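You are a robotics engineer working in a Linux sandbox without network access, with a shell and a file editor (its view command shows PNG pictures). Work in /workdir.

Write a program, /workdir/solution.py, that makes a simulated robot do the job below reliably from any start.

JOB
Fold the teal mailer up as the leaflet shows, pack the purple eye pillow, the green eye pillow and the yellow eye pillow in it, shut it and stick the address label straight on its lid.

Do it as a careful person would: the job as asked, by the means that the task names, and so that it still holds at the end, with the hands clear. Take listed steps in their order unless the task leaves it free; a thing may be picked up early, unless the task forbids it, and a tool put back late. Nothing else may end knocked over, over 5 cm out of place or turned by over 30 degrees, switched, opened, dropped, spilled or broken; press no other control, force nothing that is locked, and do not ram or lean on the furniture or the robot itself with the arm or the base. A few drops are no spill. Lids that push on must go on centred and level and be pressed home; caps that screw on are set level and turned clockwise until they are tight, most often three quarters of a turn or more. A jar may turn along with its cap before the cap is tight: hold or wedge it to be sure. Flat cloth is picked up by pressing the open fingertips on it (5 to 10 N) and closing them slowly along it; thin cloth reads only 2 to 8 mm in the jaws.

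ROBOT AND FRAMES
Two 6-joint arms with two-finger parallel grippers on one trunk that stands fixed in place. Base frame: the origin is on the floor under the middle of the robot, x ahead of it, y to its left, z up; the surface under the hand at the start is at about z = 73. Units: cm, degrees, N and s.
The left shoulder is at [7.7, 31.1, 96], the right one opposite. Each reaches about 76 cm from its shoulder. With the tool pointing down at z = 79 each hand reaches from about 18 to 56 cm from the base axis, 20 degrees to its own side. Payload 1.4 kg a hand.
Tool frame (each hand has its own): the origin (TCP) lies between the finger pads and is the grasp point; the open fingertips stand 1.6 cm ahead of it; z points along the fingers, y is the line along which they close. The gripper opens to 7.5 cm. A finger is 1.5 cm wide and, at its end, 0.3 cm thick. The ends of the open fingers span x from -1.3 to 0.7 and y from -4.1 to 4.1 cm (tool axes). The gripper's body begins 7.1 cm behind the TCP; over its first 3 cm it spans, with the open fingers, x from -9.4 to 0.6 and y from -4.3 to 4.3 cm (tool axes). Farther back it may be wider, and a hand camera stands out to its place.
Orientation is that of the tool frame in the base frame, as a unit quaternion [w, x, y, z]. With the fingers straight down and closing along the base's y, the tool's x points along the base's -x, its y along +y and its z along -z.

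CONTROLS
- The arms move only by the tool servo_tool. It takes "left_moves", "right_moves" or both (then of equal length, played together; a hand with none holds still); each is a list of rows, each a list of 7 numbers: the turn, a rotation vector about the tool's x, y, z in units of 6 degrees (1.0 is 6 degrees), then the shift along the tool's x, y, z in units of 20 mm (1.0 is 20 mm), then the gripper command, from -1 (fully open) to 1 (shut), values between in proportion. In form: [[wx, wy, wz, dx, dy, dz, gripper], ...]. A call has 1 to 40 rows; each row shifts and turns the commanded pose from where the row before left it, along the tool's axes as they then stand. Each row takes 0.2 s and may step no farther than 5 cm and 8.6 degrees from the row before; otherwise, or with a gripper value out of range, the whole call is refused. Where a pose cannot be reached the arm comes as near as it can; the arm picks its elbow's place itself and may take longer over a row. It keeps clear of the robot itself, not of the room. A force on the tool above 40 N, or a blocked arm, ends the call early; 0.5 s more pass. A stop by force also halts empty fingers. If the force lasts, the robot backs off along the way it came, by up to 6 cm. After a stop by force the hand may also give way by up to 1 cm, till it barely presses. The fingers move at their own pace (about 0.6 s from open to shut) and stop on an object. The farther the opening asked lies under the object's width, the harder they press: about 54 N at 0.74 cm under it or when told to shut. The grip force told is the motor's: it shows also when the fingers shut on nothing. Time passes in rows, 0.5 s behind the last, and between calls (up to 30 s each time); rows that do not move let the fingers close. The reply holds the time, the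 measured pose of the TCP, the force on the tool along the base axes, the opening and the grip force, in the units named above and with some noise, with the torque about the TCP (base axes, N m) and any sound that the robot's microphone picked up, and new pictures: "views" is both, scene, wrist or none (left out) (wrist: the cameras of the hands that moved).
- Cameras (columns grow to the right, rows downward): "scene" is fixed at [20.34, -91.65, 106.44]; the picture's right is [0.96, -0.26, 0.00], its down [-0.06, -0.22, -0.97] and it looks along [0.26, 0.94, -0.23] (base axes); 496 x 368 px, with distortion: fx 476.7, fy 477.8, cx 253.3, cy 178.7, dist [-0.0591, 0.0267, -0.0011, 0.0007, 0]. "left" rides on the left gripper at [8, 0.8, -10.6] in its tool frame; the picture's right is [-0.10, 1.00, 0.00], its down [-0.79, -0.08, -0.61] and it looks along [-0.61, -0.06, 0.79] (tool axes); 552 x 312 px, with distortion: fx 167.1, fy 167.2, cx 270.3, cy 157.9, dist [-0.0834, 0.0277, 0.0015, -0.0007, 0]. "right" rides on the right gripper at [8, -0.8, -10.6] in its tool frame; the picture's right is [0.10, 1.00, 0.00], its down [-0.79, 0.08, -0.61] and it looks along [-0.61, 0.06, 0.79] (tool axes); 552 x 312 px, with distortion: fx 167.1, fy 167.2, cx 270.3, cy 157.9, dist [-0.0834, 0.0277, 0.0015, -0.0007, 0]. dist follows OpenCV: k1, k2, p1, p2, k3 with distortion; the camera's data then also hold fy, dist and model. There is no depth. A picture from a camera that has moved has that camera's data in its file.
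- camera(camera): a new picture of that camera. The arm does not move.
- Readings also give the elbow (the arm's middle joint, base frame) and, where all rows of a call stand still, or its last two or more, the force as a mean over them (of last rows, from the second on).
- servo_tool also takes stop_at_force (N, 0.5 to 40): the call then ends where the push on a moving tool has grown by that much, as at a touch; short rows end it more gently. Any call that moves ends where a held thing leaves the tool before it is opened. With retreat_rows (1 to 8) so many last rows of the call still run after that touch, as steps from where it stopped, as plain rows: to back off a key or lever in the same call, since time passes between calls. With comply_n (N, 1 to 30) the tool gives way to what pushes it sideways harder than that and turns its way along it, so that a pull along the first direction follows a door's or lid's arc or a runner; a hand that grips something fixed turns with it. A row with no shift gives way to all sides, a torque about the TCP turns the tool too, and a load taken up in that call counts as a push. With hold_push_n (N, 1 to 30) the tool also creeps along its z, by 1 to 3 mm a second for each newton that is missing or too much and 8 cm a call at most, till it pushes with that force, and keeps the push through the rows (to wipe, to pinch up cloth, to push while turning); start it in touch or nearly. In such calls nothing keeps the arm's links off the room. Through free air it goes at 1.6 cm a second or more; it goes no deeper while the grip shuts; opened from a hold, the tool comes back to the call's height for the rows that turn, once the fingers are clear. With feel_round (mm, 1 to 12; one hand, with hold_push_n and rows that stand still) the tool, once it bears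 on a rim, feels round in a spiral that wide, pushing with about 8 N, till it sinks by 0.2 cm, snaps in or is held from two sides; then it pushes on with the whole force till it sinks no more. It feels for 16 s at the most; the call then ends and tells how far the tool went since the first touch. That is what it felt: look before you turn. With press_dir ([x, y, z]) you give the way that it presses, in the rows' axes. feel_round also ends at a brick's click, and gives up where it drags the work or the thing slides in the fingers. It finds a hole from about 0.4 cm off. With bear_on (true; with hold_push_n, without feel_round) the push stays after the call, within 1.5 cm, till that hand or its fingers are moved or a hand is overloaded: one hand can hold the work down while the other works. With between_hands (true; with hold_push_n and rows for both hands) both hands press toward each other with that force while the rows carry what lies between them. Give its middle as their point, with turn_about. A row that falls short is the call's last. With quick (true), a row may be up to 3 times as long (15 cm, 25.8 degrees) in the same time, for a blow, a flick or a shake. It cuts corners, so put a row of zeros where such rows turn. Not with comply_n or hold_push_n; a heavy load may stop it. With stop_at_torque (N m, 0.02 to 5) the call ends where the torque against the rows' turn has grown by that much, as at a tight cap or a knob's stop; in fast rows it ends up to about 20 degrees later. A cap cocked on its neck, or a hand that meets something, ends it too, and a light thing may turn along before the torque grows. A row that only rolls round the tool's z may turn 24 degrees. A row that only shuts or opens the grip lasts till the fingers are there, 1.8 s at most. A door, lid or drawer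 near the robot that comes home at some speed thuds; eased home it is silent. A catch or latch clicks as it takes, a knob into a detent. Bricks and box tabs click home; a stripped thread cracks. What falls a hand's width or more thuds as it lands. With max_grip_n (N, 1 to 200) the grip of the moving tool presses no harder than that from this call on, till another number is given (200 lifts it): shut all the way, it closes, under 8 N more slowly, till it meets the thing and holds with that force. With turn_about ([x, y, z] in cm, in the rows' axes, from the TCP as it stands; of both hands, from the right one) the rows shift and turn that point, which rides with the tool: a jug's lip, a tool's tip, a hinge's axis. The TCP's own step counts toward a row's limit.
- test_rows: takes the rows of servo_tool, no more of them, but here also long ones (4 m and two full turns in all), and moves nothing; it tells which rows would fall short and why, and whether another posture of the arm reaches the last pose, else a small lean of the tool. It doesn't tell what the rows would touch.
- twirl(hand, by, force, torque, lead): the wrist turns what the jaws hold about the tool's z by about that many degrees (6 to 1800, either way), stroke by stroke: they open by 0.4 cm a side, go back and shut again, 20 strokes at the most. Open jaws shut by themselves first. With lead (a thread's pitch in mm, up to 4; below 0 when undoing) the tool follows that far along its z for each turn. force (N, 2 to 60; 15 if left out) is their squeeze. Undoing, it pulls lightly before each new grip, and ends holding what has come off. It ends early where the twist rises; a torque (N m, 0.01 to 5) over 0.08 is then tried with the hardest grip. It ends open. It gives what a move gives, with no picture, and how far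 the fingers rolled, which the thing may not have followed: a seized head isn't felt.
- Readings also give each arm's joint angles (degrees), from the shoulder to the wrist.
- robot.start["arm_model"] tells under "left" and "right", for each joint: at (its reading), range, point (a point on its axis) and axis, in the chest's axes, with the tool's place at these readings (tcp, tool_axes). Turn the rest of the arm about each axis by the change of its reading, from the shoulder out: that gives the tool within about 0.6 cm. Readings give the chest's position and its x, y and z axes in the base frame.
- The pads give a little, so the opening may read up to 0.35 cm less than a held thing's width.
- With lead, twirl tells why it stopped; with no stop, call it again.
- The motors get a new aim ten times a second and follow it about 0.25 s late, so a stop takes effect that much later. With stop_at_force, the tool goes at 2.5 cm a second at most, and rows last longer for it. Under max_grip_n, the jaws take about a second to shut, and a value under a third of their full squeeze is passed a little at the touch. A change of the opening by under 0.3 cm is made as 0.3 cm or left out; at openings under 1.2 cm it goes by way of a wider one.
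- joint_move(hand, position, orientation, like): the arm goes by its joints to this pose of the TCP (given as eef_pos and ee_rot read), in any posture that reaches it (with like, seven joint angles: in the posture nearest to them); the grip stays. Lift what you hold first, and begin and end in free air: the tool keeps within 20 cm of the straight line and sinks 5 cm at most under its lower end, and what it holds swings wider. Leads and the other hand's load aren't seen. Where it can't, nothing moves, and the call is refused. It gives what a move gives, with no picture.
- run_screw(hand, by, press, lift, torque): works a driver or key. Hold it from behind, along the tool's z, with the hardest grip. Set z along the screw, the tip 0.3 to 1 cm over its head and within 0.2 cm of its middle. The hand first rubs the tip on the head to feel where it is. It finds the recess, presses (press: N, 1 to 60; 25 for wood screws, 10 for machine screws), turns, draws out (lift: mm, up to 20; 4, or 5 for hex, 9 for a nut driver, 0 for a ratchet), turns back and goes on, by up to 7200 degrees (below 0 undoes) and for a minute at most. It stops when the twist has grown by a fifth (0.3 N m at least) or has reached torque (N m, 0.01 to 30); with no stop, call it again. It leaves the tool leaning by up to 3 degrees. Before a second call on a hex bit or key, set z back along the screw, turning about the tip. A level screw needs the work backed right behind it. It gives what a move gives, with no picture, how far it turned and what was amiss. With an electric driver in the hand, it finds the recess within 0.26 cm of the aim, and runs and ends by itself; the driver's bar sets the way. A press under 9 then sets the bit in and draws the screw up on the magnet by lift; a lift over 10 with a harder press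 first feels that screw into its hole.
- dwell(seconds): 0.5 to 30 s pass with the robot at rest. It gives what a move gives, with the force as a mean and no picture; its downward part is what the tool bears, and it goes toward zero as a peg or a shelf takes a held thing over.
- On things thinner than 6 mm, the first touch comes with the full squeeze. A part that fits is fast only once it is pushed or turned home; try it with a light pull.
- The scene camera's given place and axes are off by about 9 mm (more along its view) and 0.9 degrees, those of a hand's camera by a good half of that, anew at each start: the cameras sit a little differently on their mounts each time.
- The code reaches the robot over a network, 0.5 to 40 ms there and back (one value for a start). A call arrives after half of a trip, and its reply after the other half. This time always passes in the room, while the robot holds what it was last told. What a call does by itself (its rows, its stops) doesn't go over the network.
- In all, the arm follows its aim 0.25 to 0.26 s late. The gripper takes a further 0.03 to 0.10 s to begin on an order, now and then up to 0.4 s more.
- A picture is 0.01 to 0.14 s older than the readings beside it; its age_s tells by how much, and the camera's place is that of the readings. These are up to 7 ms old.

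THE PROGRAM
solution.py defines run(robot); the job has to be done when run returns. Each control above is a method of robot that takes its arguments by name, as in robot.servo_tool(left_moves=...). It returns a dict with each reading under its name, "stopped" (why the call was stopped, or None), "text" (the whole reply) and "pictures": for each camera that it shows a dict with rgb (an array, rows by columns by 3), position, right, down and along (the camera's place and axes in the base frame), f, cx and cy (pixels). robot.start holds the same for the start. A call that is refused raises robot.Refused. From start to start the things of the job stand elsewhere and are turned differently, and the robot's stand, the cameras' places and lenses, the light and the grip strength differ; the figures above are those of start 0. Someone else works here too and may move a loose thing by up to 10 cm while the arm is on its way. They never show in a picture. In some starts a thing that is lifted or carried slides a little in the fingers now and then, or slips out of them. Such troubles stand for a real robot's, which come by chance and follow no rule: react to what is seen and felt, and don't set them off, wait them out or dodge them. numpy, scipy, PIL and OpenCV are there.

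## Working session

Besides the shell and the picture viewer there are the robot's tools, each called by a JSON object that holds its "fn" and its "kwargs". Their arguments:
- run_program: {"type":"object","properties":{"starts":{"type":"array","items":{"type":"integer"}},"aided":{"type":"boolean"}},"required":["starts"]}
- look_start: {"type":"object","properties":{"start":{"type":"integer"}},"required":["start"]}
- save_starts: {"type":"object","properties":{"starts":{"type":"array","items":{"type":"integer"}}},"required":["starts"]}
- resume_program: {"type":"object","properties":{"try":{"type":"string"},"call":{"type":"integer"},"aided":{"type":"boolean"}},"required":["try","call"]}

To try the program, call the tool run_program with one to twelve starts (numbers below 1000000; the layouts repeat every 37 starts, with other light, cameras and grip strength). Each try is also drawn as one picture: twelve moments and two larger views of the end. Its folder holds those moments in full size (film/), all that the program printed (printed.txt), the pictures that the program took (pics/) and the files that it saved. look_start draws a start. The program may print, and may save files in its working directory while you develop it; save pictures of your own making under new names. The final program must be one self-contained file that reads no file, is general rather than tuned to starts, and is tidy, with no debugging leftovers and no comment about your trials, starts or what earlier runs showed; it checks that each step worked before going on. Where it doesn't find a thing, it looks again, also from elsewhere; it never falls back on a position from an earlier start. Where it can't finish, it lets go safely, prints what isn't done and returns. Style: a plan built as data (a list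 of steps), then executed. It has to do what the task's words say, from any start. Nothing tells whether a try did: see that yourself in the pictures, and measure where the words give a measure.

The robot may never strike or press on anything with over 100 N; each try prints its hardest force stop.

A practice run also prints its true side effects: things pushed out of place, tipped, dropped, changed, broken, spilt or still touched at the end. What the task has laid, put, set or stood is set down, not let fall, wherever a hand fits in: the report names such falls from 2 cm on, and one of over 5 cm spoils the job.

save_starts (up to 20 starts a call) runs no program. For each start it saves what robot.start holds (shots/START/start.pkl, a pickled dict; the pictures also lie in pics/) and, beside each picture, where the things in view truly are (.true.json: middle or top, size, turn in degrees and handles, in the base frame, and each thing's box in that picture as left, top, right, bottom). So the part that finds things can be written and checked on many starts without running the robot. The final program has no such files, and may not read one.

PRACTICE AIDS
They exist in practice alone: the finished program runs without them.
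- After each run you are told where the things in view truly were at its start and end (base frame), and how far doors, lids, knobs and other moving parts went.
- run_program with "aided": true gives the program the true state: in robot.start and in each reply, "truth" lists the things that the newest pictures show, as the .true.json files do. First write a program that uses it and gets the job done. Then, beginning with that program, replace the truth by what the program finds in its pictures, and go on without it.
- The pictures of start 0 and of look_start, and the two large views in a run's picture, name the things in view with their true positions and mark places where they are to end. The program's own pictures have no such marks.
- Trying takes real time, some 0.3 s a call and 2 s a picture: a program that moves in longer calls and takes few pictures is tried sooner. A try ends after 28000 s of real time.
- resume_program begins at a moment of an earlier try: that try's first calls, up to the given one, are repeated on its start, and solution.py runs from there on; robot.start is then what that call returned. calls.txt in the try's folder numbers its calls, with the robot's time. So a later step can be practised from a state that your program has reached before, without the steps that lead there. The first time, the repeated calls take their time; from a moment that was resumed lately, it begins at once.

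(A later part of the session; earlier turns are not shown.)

```bash
cd /workdir; ls; wc -l src/*; cat X.py; cat P.py
```

```text
K.sh
L.sh
P.py
S.sh
X.py
Y.py
__pycache__
ba.py
box.py
build.py
cal.py
cal2.py
cam.py
colfit.py
core.py
crop.py
design.py
dev.py
dp.py
dry.py
dry2.py
dryall.sh
e1.py
ed.py
ex.py
fit.py
fitk.py
flat.py
ft.py
ft2.py
kin.py
labtrack.py
last.sh
lay.py
lg.sh
lib.py
lk.py
lt.py
mock.py
mont.py
old
ops.py
pics
poses.pkl
prog.py
runs
shots
show.py
solution.py
src
start0
sv.py
t1.py
t2.py
t3.py
t4.py
t5.py
t6.py
t7.py
t8.py
t9.py
tab.py
tab2.py
tips.py
tt.py
v
viz.py
world.py
   127 src/1_geometry.py
   298 src/2_arms.py
   123 src/3_card.py
   268 src/4_sight.py
   115 src/5_eyes.py
   111 src/6_things.py
   290 src/7a_poses.py
   187 src/7b_moves.py
   232 src/8a_survey.py
   343 src/8b_fold.py
   227 src/8c_finish.py
    68 src/9_plan.py
  2389 total
import sys; sys.path.insert(0,'/workdir')
from dev import *
def st(job,h,tag):
    job.P.truth={}; n=job.P.pics; job.eyes.shoot(SCENE); T=job.P.truth
    if f'{h} inner wall' not in T or f'{h} wall top' not in T: job.eyes.shoot(h)
    a=[T.get(f'{h} {n}',{}).get('now') for n in('outer wall','wall top','inner wall')]; w=job.way[h]; A=job.card.axes(); g=OTHER[h]
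    tab=-(6.53*cosd(a[0])+.68*cosd(a[0]+a[1])+6.6*cosd(sum(a))) if None not in a else None
    log(f' #{n}',tag,*a,'tab',tab and float(tab),'b/f',*[T.get(n,{}).get('now') for n in('back wall','front wall')],'o',job.driver.opening(h),'g',job.driver.last[h+'_grip_force'],'F',(job.driver.force(h)@A).round(),'e',(job.driver.point(h,w.at)-w.p)@A,'oth',(job.driver.force(g)@A).round())
def exp(job,h):
    s=job; move=s.driver.move; k=[0]; s.clear_wing(h)
    def traced(ways,*a,**kw):
        move(ways,*a,**kw); k[0]+=1
        if k[0]>SKIP: st(s,h,f'{k[0]}')
    s.clicks_before[h]=s.driver.clicks; s.driver.move=traced
    with contextlib.suppress(Trouble): s.roll_side(h); s.shut_side(h); s.latch_side(h)
def run(robot):
    play(robot,resume=RES,then=lambda job:exp(job,HAND))
SKIP=6
import sys; sys.path.insert(0,'/workdir')
from dev import *
def run(robot): play(robot)
```

```bash
cd /workdir; cat src/8b_fold.py
```

```text
# ---------------------------------------------------------------- folding the tray

class Folder(Surveyor):
    """Folds the walls. A step that finds its work done already returns at once."""

    def bent(self, name, angle):
        return self.card.angle[name] >= angle

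    def check(self, h, angles, *least, doubt=10):
        """Look whether the creases rest at about these angles, and at least at those given after them."""
        self.expect(angles, doubt, {name: self.card.angle[name] for name in angles})
        if not self.look(h):
            self.inspect(h)
        for name, low in zip(angles, least):
            self.require_bent(name, low)

    def lies_at(self, part, slack=1):
        return (np.abs(self.sites[part] - self.card.place()) < slack * vec(1.5, 1.5, 4)).all()

    def shift(self, h, part):
        """Slide the card, which the hand holds, to the site for a part of the work."""
        if self.lies_at(part):
            return
        moved, way = self.card.copy(self.sites[part]), self.way[h]
        goal = way.turned(self.card.centre, rot(EZ, moved.yaw - self.card.yaw)).but(moved.centre - self.card.centre)
        self.move(h, goal, speed=5, turn=12)
        self.card = moved

    def hold_down(self, u, v, tilts, force):
        self.approach(RIGHT, lambda: pin(self.card, u, v, *tilts).but(11 * EZ))
        way = pin(self.card, u, v, *tilts)
        self.move(RIGHT, way.but(1.2 * EZ), way.but(.6 * EZ), way, way.but(F=-force * EZ), speed=15)

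    def pinch_up(self, h, way, length, turn):
        """Pinch a flat panel between its crease and its edge and roll the hand; False if the edge slips off."""
        def standing(p, o):
            return way.but(p=p, at=vec(way.at[0], np.sign(way.at[1]) * (o / 2 + .15), way.at[2]))

        out = unit(way.R[:, 1] * (1, 1, 0)) * -np.sign(way.at[1])
        axis, p = np.cross(out, EZ), way.p + out * (way.o - length - .6)
        self.move(h, way.but(2 * EZ), way.but(EZ), speed=15)
        self.driver.settle(h, .2)
        self.move(h, way, way.but(F=-13 * EZ, T=-.3 * axis), speed=4, hold=1)
        self.move(h, standing(p, length - .1).but(o=0, F=-13 * EZ, T=-.3 * axis), hold=8, grip=8)
        held = self.gap(h, length - .2)
        p = self.driver.point(h, standing(p, held).at)
        for a, give in ((14, .8), (turn, 1.5)):
            if self.gap(h, held) > max(held - give, length - 1.5):
                self.move(h, standing(p, held).but(R=rot(axis, a) @ way.R, o=0, F=-14 * EZ), turn=20)
        if self.gap(h, held) < max(held, length - .5) - 1.5:
            self.lift(h, 2 * EZ)
            self.move(h, way.but(5 * EZ), grip=200)
            return False
        self.driver.wait(3)
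        way = standing(p - .3 * out, 7.5).but(o=7.5, F=-4 * EZ)
        self.move(h, way.but(R=self.way[h].R), hold=1, grip=200)
        self.move(h, way, way.but(F=-12 * EZ))
        self.lift(h, 8 * EZ)
        return True

    def prise(self, name, u, v, length, tilts, turn, enough):
        """Raise a panel on the left so far that a finger gets under it."""
        def make(tilt):
            return flat_pinch(self.card, u, v, length, self.card.ori(tilt), min(7.5, length + 1.3))

        def pressed(tilt):
            return [rolled(self.card, make(tilt), a).but(F=-14 * EZ) for a in (0, turn)]

        for _ in range(5):
            if self.bent(name, enough):
                return
            (tilt,), _ = self.choose(LEFT, pressed, tilts)
            self.approach(LEFT, lambda: make(tilt).but(9 * EZ))
            raised = self.pinch_up(LEFT, make(tilt), length, turn)
            self.check(LEFT, {name: .55 * turn - 6 if raised else self.card.angle[name]}, doubt=6)
        self.require_bent(name, enough)

    def lay_straight(self):
        """Press on the flat card with both hands and draw it to its site."""
        def make(card, h, u, v, tilt):
            return pin(card, u, SIDE[h] * v, tilt, SIDE[h] * 10)

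        def stops(h, *place):
            return [make(card, h, *place).but(x * EX, F=-12 * EZ) for card in (self.card, there) for x in (0, 2.5)]

        there = self.card.copy(self.sites['flat'])
        for _ in range(4):
            if self.lies_at('flat'):
                return
            places = {h: self.choose(h, lambda *place: stops(h, *place), (0, -4, 4, 9), (14, 9), (-15, -30, 0, 12))[0]
                      for h in HANDS}
            self.go(LEFT, make(self.card, LEFT, *places[LEFT]).but(9 * EZ))
            self.approach(RIGHT, lambda: make(self.card, RIGHT, *places[RIGHT]).but(9 * EZ))
            ways = {}
            for h in HANDS:
                start, end = (make(card, h, *places[h]) for card in (self.card, there))
                force = 12 * ((end.p - start.p) / max(norm(end.p - start.p), 2) * .55 - EZ)
                ways[h] = [start.but(2 * EZ), start, start.but(F=-12 * EZ), start.but(F=force), end.but(F=force),
                           end.but(F=-6 * EZ), end, end.but(9 * EZ)]
            self.driver.move({h: ways[h][:1] for h in HANDS}, speed=15)
            self.driver.move({h: ways[h][1:-1] for h in HANDS}, speed=5, turn=12)
            self.driver.move({h: ways[h][-1:] for h in HANDS}, speed=15)
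            before, self.card = self.card.place(), there
            if not self.look(*HANDS, places=np.linspace(before, there.place(), 4)[:3]):
                self.inspect(*HANDS)
        self.require(self.lies_at('flat', 2), 'the mailer does not follow the hands')

    def onto_lid(self):
        self.approach(LEFT, lambda: round_lid(self.card, self.card.angle['back'])[0])
        self.move(LEFT, *round_lid(self.card, self.card.angle['back']))

    def off_lid(self, a):
        far, near = round_lid(self.card, a)
        self.move(LEFT, near, hold=1)
        self.move(LEFT, far)

    def raise_back(self):
        """Get under the left wing and lift the lid, and the back wall with it, right over."""
        self.hold_down(-3.5, -9.2, (-12, -50), 20)
        self.approach(LEFT, lambda: under_wing(self.card, 16.7).but(9 * EZ))
        self.move(LEFT, under_wing(self.card, 16.7), under_wing(self.card, 11), speed=6)
        self.move(LEFT, under_lid(self.card, 8), hold=3)
        self.move(LEFT, *(under_lid(self.card, a) for a in (16, 25, 35, 45, 55)), speed=6)
        self.move(LEFT, *(under_lid(self.card, a) for a in range(66, 147, 10)), speed=8)
        self.move(LEFT, *(under_lid(self.card, a, 70) for a in (115, 100, 85, 70)), speed=8)
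        self.off_lid(68)
        self.lift(RIGHT, 11 * EZ)
        self.check(LEFT, {'back': 69, 'lid': 0, 'left wing': 15}, 45)

    def crease_back(self):
        """Press the back wall nearly flat, so that it springs back to nearly upright."""
        self.hold_down(-5.2, -14.8, (5, -35), 22)
        a = min(self.card.angle['back'] - 10, 65)
        self.go(LEFT, behind_wall(self.card, a, 180, out=8))
        self.move(LEFT, behind_wall(self.card, a, 180), *(behind_wall(self.card, a, 72) for a in range(70, 141, 10)),
                  speed=8)
        for a, push in ((148, 5), (152, 11), (156, 16)):
            self.move(LEFT, behind_wall(self.card, a, 0, push), speed=4, hold=2)
        self.move(LEFT, *(behind_wall(self.card, a, 90) for a in (145, 132, 119, 106, 93, 80, 72)),
                  behind_wall(self.card, 72, 180, out=8), speed=9)
        self.lift(RIGHT, 11 * EZ)
        self.expect({'left back ear': -12, 'right back ear': -12, 'right wing': -4}, 6)
        self.check(LEFT, {'back': 80}, 72, doubt=6)

    def carry_by_lid(self):
        self.onto_lid()
        a = self.card.angle['back']
        way = under_lid(self.card, a, 180, 0, 0)
        self.move(LEFT, way.but(o=2.5, at=tip(.9)))
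        self.move(LEFT, way, hold=2, grip=200)
        self.require_grip(LEFT, 'lid')
        self.shift(LEFT, 'front')
        self.require_grip(LEFT, 'lid')
        self.off_lid(a)
        self.check(LEFT, {'back': a}, 65, doubt=4)

    def over_front(self):
        """The right hand's rear finger comes to stand on the base, with the other one before the front wall."""
        self.approach(RIGHT, lambda: wall_clamp(self.card, 7.5, 0, -5.9).but(11 * EZ))
        way = wall_clamp(self.card, 7.5, 0, -5.9)
        self.move(RIGHT, way.but(4.5 * EZ), way.but(EZ), way, way.but(F=-11 * EZ), speed=14)

    def raise_front(self):
        """Lift the front wall by its left ear, and hand it over to the right hand."""
        self.prise('left front ear', -9.5, 10.5, 6.02, (0, -10), 40, 9)
        self.go(LEFT, ear_handle(self.card, 0, 2.2, 5).but(7 * EZ))
        self.hold_down(.5, -6, (-22, -25), 21)
        self.look(LEFT, aim=LEFT)
        self.move(LEFT, *(ear_handle(self.card, 0, 2.2, out).but(.5 * EZ) for out in (5, 0)))
        self.move(LEFT, ear_handle(self.card, 0), hold=4, grip=15)
        self.require_grip(LEFT, 'front ear')
        self.expect({'front': 35, 'left front ear': 28}, 8)
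        self.move(LEFT, *(ear_handle(self.card, a) for a in range(10, 71, 10)), speed=5)
        self.driver.wait(3)
        self.move(LEFT, ear_handle(self.card, 35).slack())
        self.lift(RIGHT, 11 * EZ)
        self.over_front()
        self.require_grip(LEFT, 'front ear')
        self.move(LEFT, *(ear_handle(self.card, a) for a in (46, 58, 70)), speed=6)
        self.move(RIGHT, wall_clamp(self.card, 3.2, 11), hold=2)
        self.move(LEFT, ear_handle(self.card, 68, 3), ear_handle(self.card, 68, 3, 5).but(1.5 * EZ), grip=200)
        self.move(LEFT, hover(self.way[LEFT], 7), speed=14)
        self.expect({'left front ear': 16}, 6)

    def clamp_front(self):
        """Shut the right hand on the front wall: it comes upright between the fingers."""
        if self.bent('front', 25):
            self.over_front()
        else:
            self.raise_front()
        self.move(RIGHT, *(wall_clamp(self.card, o) for o in np.arange(self.way[RIGHT].o - .4, 1.8, -.4)),
                  wall_clamp(self.card, 0, 11, -6.65), hold=4, grip=200)
        self.move(RIGHT, self.way[RIGHT].but(F=-17 * EZ))
        self.require_grip(RIGHT, 'front wall')
        self.accept(RIGHT)
        self.expect({'front': 87}, 4)

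    def fold_ear(self, h, wall):
        """Push an ear right over, so that it springs back to about a right angle."""
        name, back = f'{h} {wall} ear', wall == 'back'
        for _ in range(3):
            if self.bent(name, 76):
                return
            start = -26 if self.card.angle[name] < 50 else 5
            self.approach(h, lambda: hover(beside_ear(self.card, h, wall, start), 6 if back else 3))
            angles = start, *np.linspace(start + 16, 165 if back else 152, 13)
            self.move(h, beside_ear(self.card, h, wall, start), *(behind_ear(self.card, h, wall, a) for a in angles),
                      speed=7, hold=3)
            self.lift(h, self.card.towards(-1.5 if back else 1.5, 0, 7))
            self.check(h, {name: 84})
        self.require_bent(name, 68)

    def tap_back(self):
        """Freshen the back wall's crease."""
        self.onto_lid()
        self.move(LEFT, *(under_lid(self.card, a, 75, 6, 0) for a in (88, 100, 85)))
        self.off_lid(79)
        self.check(LEFT, {'back': 78}, 66, doubt=6)

    def hold_ears(self):
        """Pinch the tips of both left ears and draw them down to the base: that holds both walls upright."""
        def over():
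            return ear_tips(self.card, self.card.angle['back'], 5).but(self.card.towards(-2, .5, 9))

        self.approach(LEFT, over)
        card, a = self.card, self.card.angle['back']
        way = ear_tips(card, a, 5).but(card.towards(0, .5))
        self.move(LEFT, way.but(card.towards(-1, 0, 4)), way)
        self.driver.settle(LEFT, .2)
        self.move(LEFT, ear_tips(card, a, 1.3), hold=2)
        self.move(LEFT, ear_tips(card, a), hold=6, grip=8)
        self.move(LEFT, *(ear_tips(card, b, 0, 4) for b in np.linspace(a, 91, 4)[1:]), speed=3, hold=1)
        self.move(LEFT, ear_tips(card, 91, 0, 13).but(-.4 * EZ), speed=3, hold=1)
        self.move(LEFT, self.way[LEFT].but(), hold=3, grip=200)
        self.require_grip(LEFT, 'ears', .4, .3)
        self.move(RIGHT, self.way[RIGHT].slack(o=3), hold=2)
        self.lift(RIGHT, 10 * EZ)
        self.move(LEFT, ear_tips(card, 91).but(.1 * EZ))
        self.shift(LEFT, RIGHT)
        self.move(LEFT, self.way[LEFT].but(-.3 * EZ, F=-13 * EZ))
        self.expect({'back': 90, 'front': 87, 'left back ear': 90, 'left front ear': 90}, 5)

    def clear_wing(self, h):
        """Bend a wing, and the lid with it, a little backwards: else the side wall catches on its edge."""
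        if self.bent(f'{h} outer', 20):
            return
        way = before_wing(self.card, h, 3)
        self.go(h, way.but(self.card.towards(-2, SIDE[h], 2)))
        self.move(h, way, before_wing(self.card, h, 11.2), speed=7, hold=2)
        self.move(h, way)
        self.expect({f'{h} wing': -3, 'lid': -6}, 4)

    def roll_side(self, h):
        """Roll a side wall up, over the ears and down inside. The other hand tips the tray if the wall lies flat."""
        g, held = OTHER[h], self.way[OTHER[h]]
        self.approach(h, lambda: hover(under_side(self.card, h, 25.7), 9))
        card = self.card
        flat = card.on(f'{h} inner', 0, SIDE[h] * 24.3)[2] < TABLE + 4
        ways, tipped = rolls(card, h, flat), held.turned(card.at(0, SIDE[g] * 10.8), rot(card.towards(SIDE[h], 0), 7))
        if flat:
            self.move(g, held.but(F=-3 * EZ), tipped.but(F=-3 * EZ), turn=15)
        self.move(h, under_side(card, h, 25.7), under_side(card, h, 22.6 if flat else 20.5))
        self.driver.move({g: [held.but(F=-3 * EZ) if flat else held, held], h: ways[:2]}, turn=15)
        self.move(h, *ways[2:6], speed=8)
        self.move(h, *ways[6:], speed=5)
        self.expect({f'{h} outer': 47, f'{h} top': 45, f'{h} inner': 40}, 15)

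    def shut_side(self, h):
        """Shut the fingers on the double wall. If its tabs catch on the base, it is lifted a little."""
        def closing(o, z):
            return Way(self.card.at(1.9, SIDE[h] * 11, z), self.card.ori(-44), o, tip(SIDE[h] * o / 2))

        self.move(h, closing(2.6, 3.2), closing(1.7, 3.5), closing(0, 3.8).but(self.card.towards(0, -.5 * SIDE[h])),
                  hold=4, grip=35, speed=2)
        if 1.1 < self.gap(h, .9) < 2.3:
            self.move(h, self.way[h].but(.7 * EZ), hold=4, grip=200)
        self.require_grip(h, 'side wall', 1.1, .5)

    def press_side(self, h, ease, force):
        """Squeeze the wall, so that its tabs stand over their slots, lean on it and ease the grip till they sink."""
        palm = palm_on_side(self.card, h, 1.4)
        self.move(h, palm.but(.3 * EZ), speed=4, hold=1)
        self.move(h, self.way[h].but(o=0), hold=4, grip=200)
        self.require_grip(h, 'side wall', 1.1, .5)
        self.move(h, palm.but(o=0, F=-force * EZ), hold=1)
        self.move(h, self.way[h].but(o=self.gap(h, .85) - ease), hold=4)
        self.move(h, self.way[h].but(o=1.4, F=-14 * EZ), hold=3)

    def latch_side(self, h):
        """The ears are let loose meanwhile: else the back wall may lean in under the top of the side wall."""
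        held = self.way[OTHER[h]]
        self.move(h, self.way[h].slack(o=1.4), hold=2)
        if h == RIGHT:
            self.move(LEFT, held.but(o=1.2), hold=2)
        for ease, force in ((.08, 18), (.07, 18), (.11, 21), (.07, 21), (.14, 21)):
            if not self.locked(h):
                with contextlib.suppress(Trouble):
                    self.press_side(h, ease, force)
        self.move(OTHER[h], held, hold=3, grip=200)

    def lock_side(self, h):
        self.clicks_before.setdefault(h, self.driver.clicks)
        for _ in range(3):
            self.roll_side(h)
            with contextlib.suppress(Trouble):
                self.shut_side(h)
                self.latch_side(h)
            self.move(h, self.way[h].slack(.8 * EZ))
            self.move(h, self.way[h].but(o=max(self.driver.opening(h), 2.5)), hold=2, grip=200)
            if self.locked(h):
                return self.expect(ROLLED[h], 2)
            self.off_side(h)
        raise Trouble(f'the {h} side wall does not lock')

    def locked(self, h):
        return self.driver.clicks > self.clicks_before.get(h, np.inf)

    def grip_side(self, u, z, tilt):
        """The right hand, which stands round the right wall, takes hold of it."""
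        way = side_grip(self.card, RIGHT, u, z, tilt, 2.6)
        self.move(RIGHT, way.but(EZ), way)
        self.move(RIGHT, way.but(o=0), hold=3, grip=200)
        self.require_grip(RIGHT, 'side wall', .95, .35)

    def slide_tray(self, part, force):
        self.move(RIGHT, self.way[RIGHT].but(F=-EZ))
        self.shift(RIGHT, part)
        self.move(RIGHT, self.way[RIGHT].but(F=-force * EZ))
        self.require_grip(RIGHT, 'side wall', .95, .35)

    def take_tray(self, part, u, z, tilt, force):
        """Slide the tray to a site by its right wall, and keep it pressed to the table there."""
        self.approach(RIGHT, lambda: side_grip(self.card, RIGHT, u, 3, tilt, 2.6).but(self.card.towards(-2, 0, 7)))
        self.grip_side(u, z, tilt)
        self.slide_tray(part, force)

    def off_side(self, h):
        way, o = self.way[h].slack(), min(self.driver.opening(h) + 2, 7.5)
        self.move(h, way)
        self.move(h, way.but(o=o), hold=1, grip=200)
        self.move(h, way.but(self.card.towards(-4, 0, 9), o=o), speed=14)
```

```bash
cd /workdir; cat src/7a_poses.py src/7b_moves.py src/9_plan.py
```

```text
# ---------------------------------------------------------------- how the hands stand to the card

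def flat_pinch(card, u, v, length, R, opening):
    """One finger on a crease at (u, v), the other beyond the edge of the panel; the tool point is the former."""
    out = card.towards(0, np.sign(v))
    R = rot(np.cross(out, EZ), -2.3) @ R
    at = tip(-np.sign(R[:, 1] @ out) * (opening / 2 + .15), -.3 - .7 * np.clip(8 * R[2, 0], -1, 1))
    return Way(card.at(u, v, .25) - out * max(opening - length - .45, .15), R, opening, at)


def rolled(card, way, a):
    """A flat pinch, rolled about its crease so that the panel rises."""
    return way.turned(way.p, rot(card.towards(np.sign((way.p - card.centre) @ card.axes()[:, 1]), 0), a))


def pin(card, u, v, *tilts):
    return Way(card.at(u, v, .3), card.ori(*tilts), 0, tip())


def under_lid(card, a, rest=0, o=None, du=None):
    """The left hand's lower finger bears the lid while the back wall stands at a degrees."""
    along, behind = card.towards(cosd(a), 0, sind(a)), lambda a: card.towards(sind(a), 0, -cosd(a))
    r, o = ramp(a, 8, 12, 25, 9, 100, 9, 135, 9.8), (.7 if a < 60 else 2.5) if o is None else o
    du = ramp(a, 10, -.2, 40, -.25, 70, -.3, 90, -.3, 115, -.12, 145, -.1) if du is None else du
    wrist = card.towards(du, 1, ramp(a, 10, .4, 25, .3, 60, .25, 90, .3, 115, .35, 145, .42))
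    p = card.at(6.65, ramp(a, 8, 10.5, 25, 8.6, 70, 8.6, 100, 8.9), .15) + r * along + .3 * behind(a)
    R = frame(-wrist, y=behind(a - ramp(a, 90, 0, 115, 15)))
    return Way(p, R, o, tip(o / 2 + .15), -behind(a) * crease(a, 21, rest) / r)


def under_wing(card, v):
    return under_lid(card, 3, o=3).slack(p=card.at(19, v, .4))


def round_lid(card, a):
    """Open fingers on either side of the lid, and the way there."""
    way = under_lid(card, a, du=0).slack(o=6, at=tip(1.1))
    return [way.but(card.towards(0, 8, 2.4)), way]


def behind_wall(card, a, rest=0, push=0, out=0):
    """Shut fingers behind the lid and, farther over, behind the back wall itself."""
    r, behind = ramp(a, 80, 10, 90, 9.5, 102, 8, 115, 5.3), card.towards(sind(a), 0, -cosd(a))
    p = card.at(6.65 + r * cosd(a), ramp(a, 80, 9, 102, 8) + out, .15 + r * sind(a)) + .45 * behind
    tilt, lean = ramp(a, 80, 62, 115, 40, 140, 20), ramp(a, 60, 12, 75, 5, 115, -15, 140, -10)
    R = card.ori(tilt, lean, ramp(a, 80, 75, 140, 62))
    return Way(p, R, 0, tip(), -behind * (push + crease(a, 21, rest) / r))


def ear_handle(card, a, o=0, out=0):
    """The left front ear between the fingers, with the front wall at a degrees."""
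    R, swing = card.axes() @ rot(EY, a), ramp(a, 0, 0, 20, 12, 45, 25, 70, 33)
    up, along = -R[:, 0], R @ vec(0, cosd(30), sind(30))
    fingers = frame(-along * cosd(swing) - up * sind(swing), y=R @ vec(0, sind(30), -cosd(30)))
    force = R[:, 2] * crease(a, 21) / 3.4 * (o == 0)
    return Way(card.at(-6.65, 10.5 + out, .15) + 3.6 * up + 2.2 * along, fingers, o, tip(), force)


def wall_clamp(card, o, push=9, u=-6.1):
    """The right hand's rear finger stands on the base, behind the front wall."""
    return Way(card.at(u, -7.5, .3), card.ori(-20, 2 * (o < 1), 90), o, tip(-o / 2), -push * EZ)


def behind_ear(card, h, wall, a):
    """Shut fingers that push an ear which stands at a degrees."""
    k, name = SIDE[h], f'{h} {wall} ear'
    R, t = card.frames({name: a})[name]
    if wall == 'back':
        u = ramp(a, 30, 9.5, 80, 9.95)
        tilts = (ramp(a, 10, -12, 60, -25, 100, -35, 150, -42), k * ramp(a, 0, 47, 100, 32, 165, 22),
                 k * ramp(a, 20, 0, 60, 15))
    else:
        u, tilts = -9.95, (ramp(a, 100, 0, 150, 10), k * ramp(a, 100, 20, 150, 30), k * 30)
    p = t + R @ vec(u, k * 14.8, ramp(a, -26, -1.9, 0, -1.3, 60, -.7))
    return Way(p, card.ori(*tilts), 0, tip(), R[:, 2] * crease(a, 6) / 4.3)


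def beside_ear(card, h, wall, a):
    """From where the fingers get behind an ear."""
    return behind_ear(card, h, wall, a).slack(card.towards(0, 3 * SIDE[h], 2.5) if wall == 'back' else 5 * EZ)


def ear_tips(card, a, o=0, push=0):
    """The tips of both left ears between the fingers, with the back wall at a degrees."""
    p = card.on('left back ear', 7.85, 15.6, 0, {'back': a, 'left back ear': 90})
    return Way(p, card.ori(ramp(a, 70, -52, 91, -40)), o, tip(), -push * EZ)


def before_wing(card, h, u):
    return Way(card.at(u, SIDE[h] * 13.4, 13.5), card.ori(-40, SIDE[h] * 25), 0, tip(x=-1))


def under_side(card, h, v):
    return Way(card.at(0, SIDE[h] * v, .8), card.ori(-33, SIDE[h] * 48), 0, tip())


def rolling(card, h, outer, bend, r, lean, o=None):
    """One finger on the inner wall, r from its crease. With no opening given, the other bears the outer wall."""
    def way(a):
        return vec(cosd(a), sind(a))

    k, top, inner = SIDE[h], ramp(bend, 0, 0, 40, 9, 100, 16, 150, 25, 180, 70), outer + bend
    lever, normal = 6.53 * way(outer) + .68 * way(outer + top) + r * way(inner), way(inner + 90)
    p, force = vec(10.8, .15) + lever - .33 * normal, normal * crease(outer, 13) / max(lever @ way(inner), 8)
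    if outer > 80:
        force = ramp(inner, 140, -1.5, 180, -2, 255, -1), min(normal[1] * (crease(bend - top, 13) / r + .7), -.5)
    if o is None:
        o = max((.15 - (lever - .33 * normal) @ way(outer - 90)) / (way(-lean) @ way(outer - 90)) - .15, .9)
    R = card.ori(ramp(inner, 205, -33, 255, -42), k * lean)
    return Way(card.at(1.5, k * p[0], p[1]), R, o, tip(-k * (o / 2 + .15)), card.towards(0, k * force[0], force[1]))


def rolls(card, h, flat):
    """The waypoints that roll a side wall up and over, as far as 55 degrees past level."""
    rising = ((10, 12, 4.8), (14, 20, 4.4), (25, 35, 3.8), (40, 48, 3.5)) if flat else (
        (6, 46, 2.4), (18, 50, 2.4), (32, 54, 2.6), (45, 57, 3))
    return [rolling(card, h, *stage) for stage in (
        *((*stage, 50, 0) for stage in rising), (56, 60, 3.4, 50, 3), (67, 66, 3.8, 50, 6.5), (80, 72, 4.2, 50),
        (91, 90, 4.6, 36), (91, 115, 4.7, 20), (91, 145, 4.6, 8))]


def side_grip(card, h, u, z, tilt, o):
    return Way(card.at(u, SIDE[h] * 10.46, z), card.ori(tilt), o, tip())


def palm_on_side(card, h, o):
    return Way(card.at(-4.3, SIDE[h] * 10.46, 7.2), card.ori(-50.5), o, vec(.5, 0, -7.1))


def face_grip(card, h, name, u, v, swing, o, angles, forward=0, up=1):
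    """Fingers from the side on both faces of the lid or one of its flaps."""
    R, t = card.frames(angles)[name]
    fingers = R @ frame((-sind(swing), -SIDE[h] * cosd(swing), 0), x=-EX * up)
    return Way(t + R @ vec(u, SIDE[h] * v, forward), fingers, o, tip())


def tuck_grip(card, a, o=0, v=6.8):
    way = face_grip(card, LEFT, 'tuck', 29.3, v, 15, o, {'tuck': a}, up=-1)
    return way.but(T=card.towards(0, -1) * crease(a, 19) / 100 * (o == 0))


def wing_grip(card, h, a, o=0, v=11.8):
    way = face_grip(card, h, f'{h} wing', 20.3, v, 32, o, {f'{h} wing': a})
    return way.but(T=-SIDE[h] * EZ * crease(a, 12) / 100 * (o == 0))


def beside_lid(card, h, a, gap, v):
    """One finger behind the lid, which stands at a degrees, and the other so far in front of it."""
    u, swing = (20.6, 15) if h == LEFT else (21.6, 17)
    return face_grip(card, h, 'lid', u, v, swing, gap + .8, {'lid': a}, gap / 2 - .4)


def behind_wing(card, h, a, rest):
    r = ramp(a, 40, 2.7, 90, 3.7, 120, 4)
    way = beside_lid(card, h, card.angle['lid'], r * sind(a) + .15, 9.7 + r * cosd(a) + .15 * sind(a))
    return way.but(F=card.towards(0, -SIDE[h]) * crease(a + 4, 12, rest) / r * sind(a))


def lid_grip(card, h, a, share=1.):
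    """The lid and its folded wing between the fingers, with its hinge pressed down."""
    way, force = beside_lid(card, h, a, 1.1, 6.6), -5 * EZ
    torque = np.cross(card.at(6.65, SIDE[h] * 7, 6.65) - way.p, force) + card.towards(0, -1) * crease(a, 19)
    return way.but(o=0, F=force * share, T=torque * share / 100)


def backstop(card):
    return Way(card.at(7.3, 2, 5.6), card.ori(47, 0, 75), 0, tip())


def straddle(card, lid, tuck, r, tilt, o=None):
    """One finger on the tuck flap, r from its crease, and the other on the lid."""
    def way(a):
        return card.towards(-sind(a), 0, cosd(a))

    corner, across = card.at(6.65, 0, 6.66) + 12.94 * way(lid), card.towards(cosd(tilt), 0, -sind(tilt))
    p, normal = corner + r * way(lid + tuck) - .15 * way(lid + tuck + 90), -way(lid + 90)
    if o is None:
        o = np.clip(((corner - p) @ normal + .15) / (across @ normal), 0, 7.5)
    R = frame(card.towards(-sind(tilt), 0, -cosd(tilt)), x=card.towards(0, -1))
    bend = crease(tuck, 19, 49) / r
    pull = (crease(lid, 21, 30) - bend * (r + 12.94 * cosd(tuck))) / (12.94 * sind(tuck))
    force = bend * way(lid + tuck + 90) + pull * way(lid + tuck)
    return Way(p, R @ rot(EY, -10), o, tip(-np.sign(R[:, 1] @ across) * o / 2), force)


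def level_pinch(p, heading, dip, o):
    """Fingers one above the other."""
    return Way(p, frame(vec(cosd(heading) * cosd(dip), sind(heading) * cosd(dip), -sind(dip)), y=-EZ), o, tip())


def label_hold(swing):
    """How the fingers hold the label: their swing from its long side, and their place along and across it."""
    return swing, -3.2, -swing / 40


def label_grip(label, hold, o=0):
    """The end of the label that hangs over its feeder, between the fingers."""
    swing, along, across = hold
    return level_pinch(label.centre + label.R @ vec(along, across, 0), label.yaw + swing, 30, o)


def on_lid(card, u, z=0):
    """A point of the line along which the label is to lie."""
    return card.on('lid', 19.7 - u, -2, -.15 - z)


def laying(card, hold, a, z=0):
    """The held end of the label, which leans by a degrees and whose far end is z above the lid."""
    swing, along, across = hold
    p = on_lid(card, 4.5 - (4.5 - along) * cosd(a), (4.5 - along) * sind(a) + z) + card.towards(0, across)
    return level_pinch(p, card.yaw + swing, np.clip(a - 3, 22, 30), 0)


def showing(card):
    """The held label, with its face to the left hand."""
    return level_pinch(card.at(-3, -3, 15), 60, 28, 0)


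def watching(point, axes, slant, roll):
    """The left hand's camera looks at a point from 19 cm, about along the z of these axes."""
    return Way(point, axes @ rot(EY, slant) @ rot(EZ, roll) @ rot(EY, -16) @ DOWN, 7.5, vec(2.8, .8, 7.7))


def on_label(card, u, *tilts):
    return Way(on_lid(card, u), card.ori(*tilts), 0, tip())


def pillow_grip(pillow, turn, tilt, along, lean, twist=0):
    p = pillow.centre + rot(EZ, pillow.yaw + turn) @ vec(along, 0, -.55 + 3 * abs(sind(lean)) + .5 * abs(sind(tilt)))
    return Way(p, rot(EZ, pillow.yaw + turn + twist) @ rot(EX, -lean) @ rot(EY, tilt) @ DOWN, 7.5, tip())


def pillow_balls(pillow, way):
    """Balls that fill a pillow, in the frame of the tool that has gripped it."""
    points = pillow.centre + vec(*itertools.product((-5, -2.5, 2.5, 5), (-1.8, 1.8), (0,))) @ pillow.R.T
    return np.c_[(points - way.point()) @ way.R, np.full((len(points), 2), (.9, FINGER))]


def stacked(card, level):
    return Block(card.at(1, 0, .3 + PILLOW[2] * (level + .5)), card.yaw + 90, PILLOW, 0)


# The waypoints that decide where the card should lie for each part of the work.

def flat_work(card):
    pinch = flat_pinch(card, 19.6, 9.7, 5.34, card.ori(-35), 6.6)
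    return {LEFT: [pinch, rolled(card, pinch, 38), under_wing(card, 16.7),
                   *(under_lid(card, a) for a in (8, 25, 55, 90, 120, 146)), round_lid(card, 70)[0],
                   behind_wall(card, 59, out=8), *(behind_wall(card, a) for a in (70, 110, 156))],
            RIGHT: [pin(card, -3.5, -9.2, -12, -50), pin(card, -5.2, -14.8, 5, -35)]}


def front_work(card):
    card = card.copy(angles={'front': 86, 'back': 75})
    return {LEFT: [flat_pinch(card, -9.5, 10.5, 6.02, card.ori(), 7.3), ear_handle(card, 0, 2.2, 5),
                   ear_handle(card, 70), round_lid(card, 80)[0], ear_tips(card, 69), ear_tips(card, 91),
                   *(behind_ear(card, LEFT, wall, a) for wall in ('front', 'back') for a in (-26, 60, 160))],
            RIGHT: [pin(card, .5, -6, -22, -25), wall_clamp(card, 7.5), wall_clamp(card, 0)]}


def side_work(card, h):
    card = card.copy(angles={'front': 86, 'back': 90})
    return {h: [under_side(card, h, 25.7), *rolls(card, h, True), palm_on_side(card, h, 0),
                before_wing(card, h, 11.2), beside_ear(card, h, 'back', -26),
                *(behind_ear(card, h, wall, a) for wall in ('front', 'back') for a in (-26, 60, 160))],
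            OTHER[h]: [ear_tips(card, 91) if h == RIGHT else side_grip(card, RIGHT, 1.5, 1, -38, 0)]}


def lid_work(card):
    card = card.copy(angles={'back': 90})
    ways = {h: [wing_grip(card, h, 3, 3.5, 17.5), wing_grip(card, h, 78), beside_lid(card, h, 0, 1.7, 16.5),
                lid_grip(card, h, 0)] for h in HANDS}
    ways[LEFT] += [tuck_grip(card, 0, 3, 12), tuck_grip(card, 50), tuck_grip(card, 104), lid_grip(card, LEFT, 58)]
    ways[RIGHT] += [side_grip(card, RIGHT, -1, 3, -42, 0)]
    return ways


def pack_work(card):
    return {LEFT: [pillow_grip(stacked(card, 0), 180, tilt, 0, -12).but(z * EZ) for tilt in (0, -20) for z in (0, 9)],
            RIGHT: [side_grip(card, RIGHT, -1, 3, -42, 0)]}


def shut_work(card):
    card, hold = card.copy(angles={'back': 90, 'lid': 90}), label_hold(0)
    return {LEFT: [backstop(card).but(card.towards(1.5, 0, 1)), beside_lid(card, LEFT, 29, 3.4, 15),
                   lid_grip(card, LEFT, 29)],
            RIGHT: [straddle(card, 30, 49, 3.9, -20), straddle(card, 56, 114, 3.6, -30), laying(card, hold, 33, 3),
                    laying(card, hold, 6).but(card.towards(-5, 0))]}


# ---------------------------------------------------------------- getting about

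def hover(way, up):
    """Above a waypoint, with the fingers nearer to plumb."""
    return way.slack(up * EZ, R=from_rotvec(.4 * np.cross(way.R[:, 2], -EZ)) @ way.R)


def home(h):
    return Way(vec(31, 33 * SIDE[h], 93), DOWN)


class Worker:
    """Moves the hands round the things on the table and keeps track of the card."""

    def __init__(self, robot):
        self.driver = Driver(robot)
        self.eyes, self.arm, self.way = Eyes(self.driver), self.driver.arm, self.driver.way
        self.card, self.unsure, self.rivals = None, {}, []
        self.blocks, self.sites, self.held, self.clicks_before = {}, {}, {}, {}

    def move(self, h, *ways, **options):
        self.driver.move({h: list(ways)}, **options)

    def room(self, h, Q, opening, card, fingers=False, other=None):
        """Room to spare at each posture, with the other hand where it is or at the waypoint given."""
        g = OTHER[h]
        q, o = (self.arm[g].joints(other), other.o) if other else (self.driver.aim[g], self.way[g].o)
        room = clearance(self.arm[h].balls(Q, opening), self.arm[g].balls(q, o), card, self.blocks, fingers)
        return np.min(list(room.values()), 0)

    def rooms(self, h, ways, card=None, other=None):
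        """Room to spare at each waypoint, counting that of the joints too."""
        Q = self.arm[h].solve(np.array([w.point() for w in ways]), np.array([w.R for w in ways]))
        pressing = Q + [self.arm[h].sag(q, way, 1) for q, way in zip(Q, ways)]
        return np.min([self.room(h, Q, ways[0].o or 0, card, other=other), (Arm.margin(Q) - 4) / 3,
                       clearance(self.arm[h].balls(pressing, 0))['shelf'] + 1.2], 0)

    def choose(self, h, make, *choices, card=None, other=None):
        """The first choice for which the waypoints that `make` gives have room, or else the roomiest; and its room."""
        options = sorted(itertools.product(*map(enumerate, choices)), key=lambda o: sum(rank for rank, _ in o))
        options = [[value for _, value in option] for option in options]
        rooms = self.rooms(h, [way for option in options for way in make(*option)], card, other)
        rooms = np.minimum(rooms.reshape(len(options), -1).min(1), .2)
        return options[rooms.argmax()], rooms.max()

    def route(self, h, goal, opening):
        """Postures that lead to the goal round the card, the other things and the other arm."""
        arm, start, card = self.arm[h], self.driver.aim[h], self.card and self.card.raised()

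        def room(Q):
            tips = arm.balls(Q, opening)[0][..., 2].min(-1) - TABLE - 1
            return np.minimum(self.room(h, Q, opening, card, fingers=True), tips)

        def lack(vias):
            stops = [start, *vias, goal]
            Q = np.vstack([np.linspace(a, b, int(np.abs(b - a).max() / 3) + 2) for a, b in zip(stops, stops[1:])])
            away = norm(arm.true(Q)[0][:, None] - places)
            return (np.minimum((at_ends - .3 + .2 * away).min(1), 1.5) - room(Q)).max()

        at_ends, places = room(np.array([start, goal])), arm.true(np.array([start, goal]))[0]
        random, best = np.random.default_rng(0), (lack([]), [])
        for i in range(240):
            if best[0] <= 0:
                break
            vias = []
            for t in [random.uniform(.2, .8)] if i % 2 else (.1, .9):
                p, R = arm.true(start + t * (goal - start))
                aside = vec(-4, 3 * SIDE[h], 6) + 5 * random.normal(size=3)
                vias.append(arm.solve(p + aside * min(.4 + i / 30, 1.5), R))
            if arm.margin(np.array(vias)).min() > 3:
                best = min(best, (lack(vias), vias), key=lambda found: found[0])
        if best[0] > 2.5:
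            raise Trouble(f'no free way for the {h} hand')
        return best[1]

    def go(self, h, way):
        """Travel through free air."""
        self.driver.set_offset(h, ZERO)
        vias = self.route(h, self.arm[h].joints(way), max(way.o or 0, self.way[h].o))
        vias = [Way(*self.arm[h].true(q), way.o, joint=True) for q in vias]
        self.move(h, *vias, way.but(joint=True), speed=24, turn=42)

    def lift(self, h, shift):
        self.move(h, self.way[h].slack(), self.way[h].slack(shift), speed=14)

    def home(self, *hands):
        for h in hands:
            self.go(h, home(h))

    def accept(self, h):
        """Let a hand that has taken hold of something stay where it has got to."""
        way = self.way[h]
        self.move(h, way.but((self.driver.point(h, way.at) - way.p) * (1, 1, 0)))

    def require(self, condition, trouble):
        if not condition:
            raise Trouble(trouble)

    def gap(self, h, expected):
        """The opening of a hand."""
        return self.driver.opening(h)

    def require_grip(self, h, what, thickness=.3, tolerance=.2):
        self.require(abs(self.gap(h, thickness) - thickness) < tolerance, f'the {h} hand does not hold the {what}')

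    def require_bent(self, name, low, high=180):
        angle = self.card.angle[name]
        self.require(low <= angle <= high, f'the {name} panel stands at {angle:.0f} degrees')

    def let_go(self, h):
        """Open a hand a little and draw it back along its fingers, or upwards if there is no room for that."""
        way = self.way[h].slack()
        self.move(h, way)
        if self.driver.opening(h) < 2.5:
            way = way.but(o=2.5)
            self.move(h, way, hold=2, grip=200)
        (up, back), _ = self.choose(h, lambda up, back: [way.but(back * unit(up * EZ - way.R[:, 2]))],
                                    (0, 1, 4), (8, 5))
        self.move(h, way.but(back * unit(up * EZ - way.R[:, 2])), speed=8)

    def free_hands(self):
        """Take the hands off the card, however they hold it."""
        for h in sorted(HANDS, key=lambda h: norm(self.way[h].F)):
            near = cKDTree(self.card.cloud()).query(self.driver.point(h, tip()))[0] < 5 if self.card else False
            if near and h not in self.held:
                self.let_go(h)

    def give_up(self):
        """Let go of everything and take the hands away, as far as that can be done."""
        self.held.clear()
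        for action in (self.free_hands, *(lambda h=h: self.go(h, home(h).but(o=3)) for h in HANDS)):
            with contextlib.suppress(Trouble, self.driver.robot.Refused):
                action()

    def recover(self):
        self.free_hands()
        if self.card:
            self.unsure = {name: 12 for name in self.unsure}
            self.inspect(*(h for h in HANDS if h not in self.held))

    def expect(self, angles, doubt=10, *rivals):
        """The next look starts from these angles, and also from any rivals."""
        self.card, self.rivals = self.card.copy(angles=angles), self.rivals + list(rivals)
        self.unsure.update(dict.fromkeys(angles, doubt))

    def views(self, *cameras):
        return [self.eyes.view(self.eyes.shoot(camera)) for camera in cameras]

    def look(self, *hands, aim=None, places=()):
        """Fit the card to new pictures; tells whether it was seen. The hand `aim` learns how far off it stands."""
        views = self.views(*hands, SCENE)
        guesses = [self.card, *(self.card.copy(angles=angles) for angles in self.rivals), *map(self.card.copy, places)]
        fit = track(guesses, views, self.unsure)
        if fit.matched < 30 or fit.share < .5:
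            return False
        self.card = self.card.copy(fit.card.place(), {name: fit.card.angle[name] for name in self.unsure})
        self.rivals = []
        self.unsure = {name: 3 if name in ('front', 'back', 'lid') else min(fit.doubt[name], 6) for name in self.unsure}
        if aim:
            error, eye = fit.errors[hands.index(aim)], views[hands.index(aim)].p
            offset = error[:3] + np.cross(np.radians(error[3:]), self.driver.point(aim, tip()) - eye)
            self.driver.set_offset(aim, np.clip(offset, -.5, .5))
        return True

    def approach(self, h, make):
        """Go to the waypoint that `make` gives and look at the card; follow it if it has been moved."""
        for _ in range(3):
            before = make()
            self.go(h, before)
            if not self.look(h, aim=h):
                self.inspect(h)
                self.go(h, make())
                return
            if norm(make().p - before.p) < 1.5:
                return

    def inspect(self, *hands):
        """Look at the card from one place after another until it is seen."""
        for u, v, z, tilt, lean in ((-9, 19, 15, -20, 20), (-12, 10, 20, -25, 5), (0, 27, 20, 0, 35)):
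            for h in hands:
                place = np.maximum(self.card.at(u, SIDE[h] * v, z), (29, -50, 0))
                self.go(h, Way(place, self.card.ori(tilt, SIDE[h] * lean)))
            if self.look(*hands):
                return
        raise Trouble('the mailer is not in sight')


# ---------------------------------------------------------------- the plan

# A stage has its steps and, afterwards, the steps that take the hands off. When a step fails, the hands let go, the
# card is looked at and the stage starts anew, unless the test in `done` tells that its work is done by then.
Stage = collections.namedtuple('Stage', 'name steps afterwards done', defaults=([], None))
PLAN = [
    Stage('find the things', [('survey',), ('choose_sites',)]),
    Stage('clear the work place', [('clear_pillows',)], [('home', LEFT)]),
    Stage('lay the mailer straight', [('lay_straight',)]),
    Stage('raise the back wall', [('prise', 'left wing', 19.6, 9.7, 5.34, (-35, -45), 38, 11), ('raise_back',)],
          done=('bent', 'back', 45)),
    Stage('crease the back wall', [('crease_back',)]),
    Stage('slide the mailer back', [('carry_by_lid',)], [('home', RIGHT)]),
    Stage('fold the front and the right side',
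          [('clamp_front',), ('fold_ear', LEFT, 'back'), ('fold_ear', LEFT, 'front'), ('tap_back',), ('hold_ears',),
           ('fold_ear', RIGHT, 'back'), ('fold_ear', RIGHT, 'front'), ('clear_wing', RIGHT), ('lock_side', RIGHT)],
          [('off_side', LEFT), ('home', LEFT), ('off_side', RIGHT)], ('locked', RIGHT)),
    Stage('fold the left side',
          [('take_tray', LEFT, 1.5, 1, -38, 12), ('fold_ear', LEFT, 'back'), ('fold_ear', LEFT, 'front'),
           ('clear_wing', LEFT), ('lock_side', LEFT)],
          [('off_side', LEFT), ('home', LEFT), ('slide_tray', 'pack', 1), ('off_side', RIGHT), ('home', RIGHT)],
          ('locked', LEFT)),
    *[Stage(f'pack the {colour} eye pillow', [('pack', colour)]) for colour in COLOURS],
    Stage('fold the flaps of the lid',
          [('home', LEFT), ('take_tray', 'lid', -1, 3, -42, 10), ('fold_tuck',), ('start_wing', LEFT),
           ('fold_wing', LEFT), ('off_side', RIGHT), ('start_wing', RIGHT), ('fold_wing', RIGHT),
           ('off_wing', RIGHT, 0, 2), ('crease_lid',)], done=('bent', 'lid', 18)),
    Stage('tuck the lid in', [('bend_tuck',), ('lower_lid',), ('press_lid',)], done=('bent', 'lid', 64)),
    Stage('press the lid home', [('press_home',)], [('home', LEFT)]),
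    Stage('take the label', [('take_label',)]),
    Stage('stick the label on', [('lay_label',), ('press_label',), ('check_label',)]),
    Stage('take the hands away', [('home', *HANDS)]),
]
ATTEMPTS = 3


def do_steps(job, steps):
    """Gives the trouble, if there is any."""
    try:
        for name, *arguments in steps:
            getattr(job, name)(*arguments)
    except (Trouble, job.driver.robot.Refused) as trouble:
        return trouble
    return None


def do_stage(job, stage):
    """Gives the last trouble if the stage has not worked in the end."""
    trouble = do_steps(job, stage.steps)
    for _ in range(ATTEMPTS - 1):
        if not trouble:
            break
        trouble = do_steps(job, [('recover',)])
        if not trouble and stage.done and getattr(job, stage.done[0])(*stage.done[1:]):
            return None
        trouble = trouble or do_steps(job, stage.steps)
    return trouble or do_steps(job, stage.afterwards) and do_steps(job, [('recover',)])


def run(robot):
    job = Job(robot)
    for i, stage in enumerate(PLAN):
        trouble = do_stage(job, stage)
        if trouble:
            job.give_up()
            print(f'Could not {stage.name}: {trouble}. Not done: ' + ', '.join(rest.name for rest in PLAN[i:]) + '.')
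            return
    print('The mailer is folded, packed, shut and labelled.')
```

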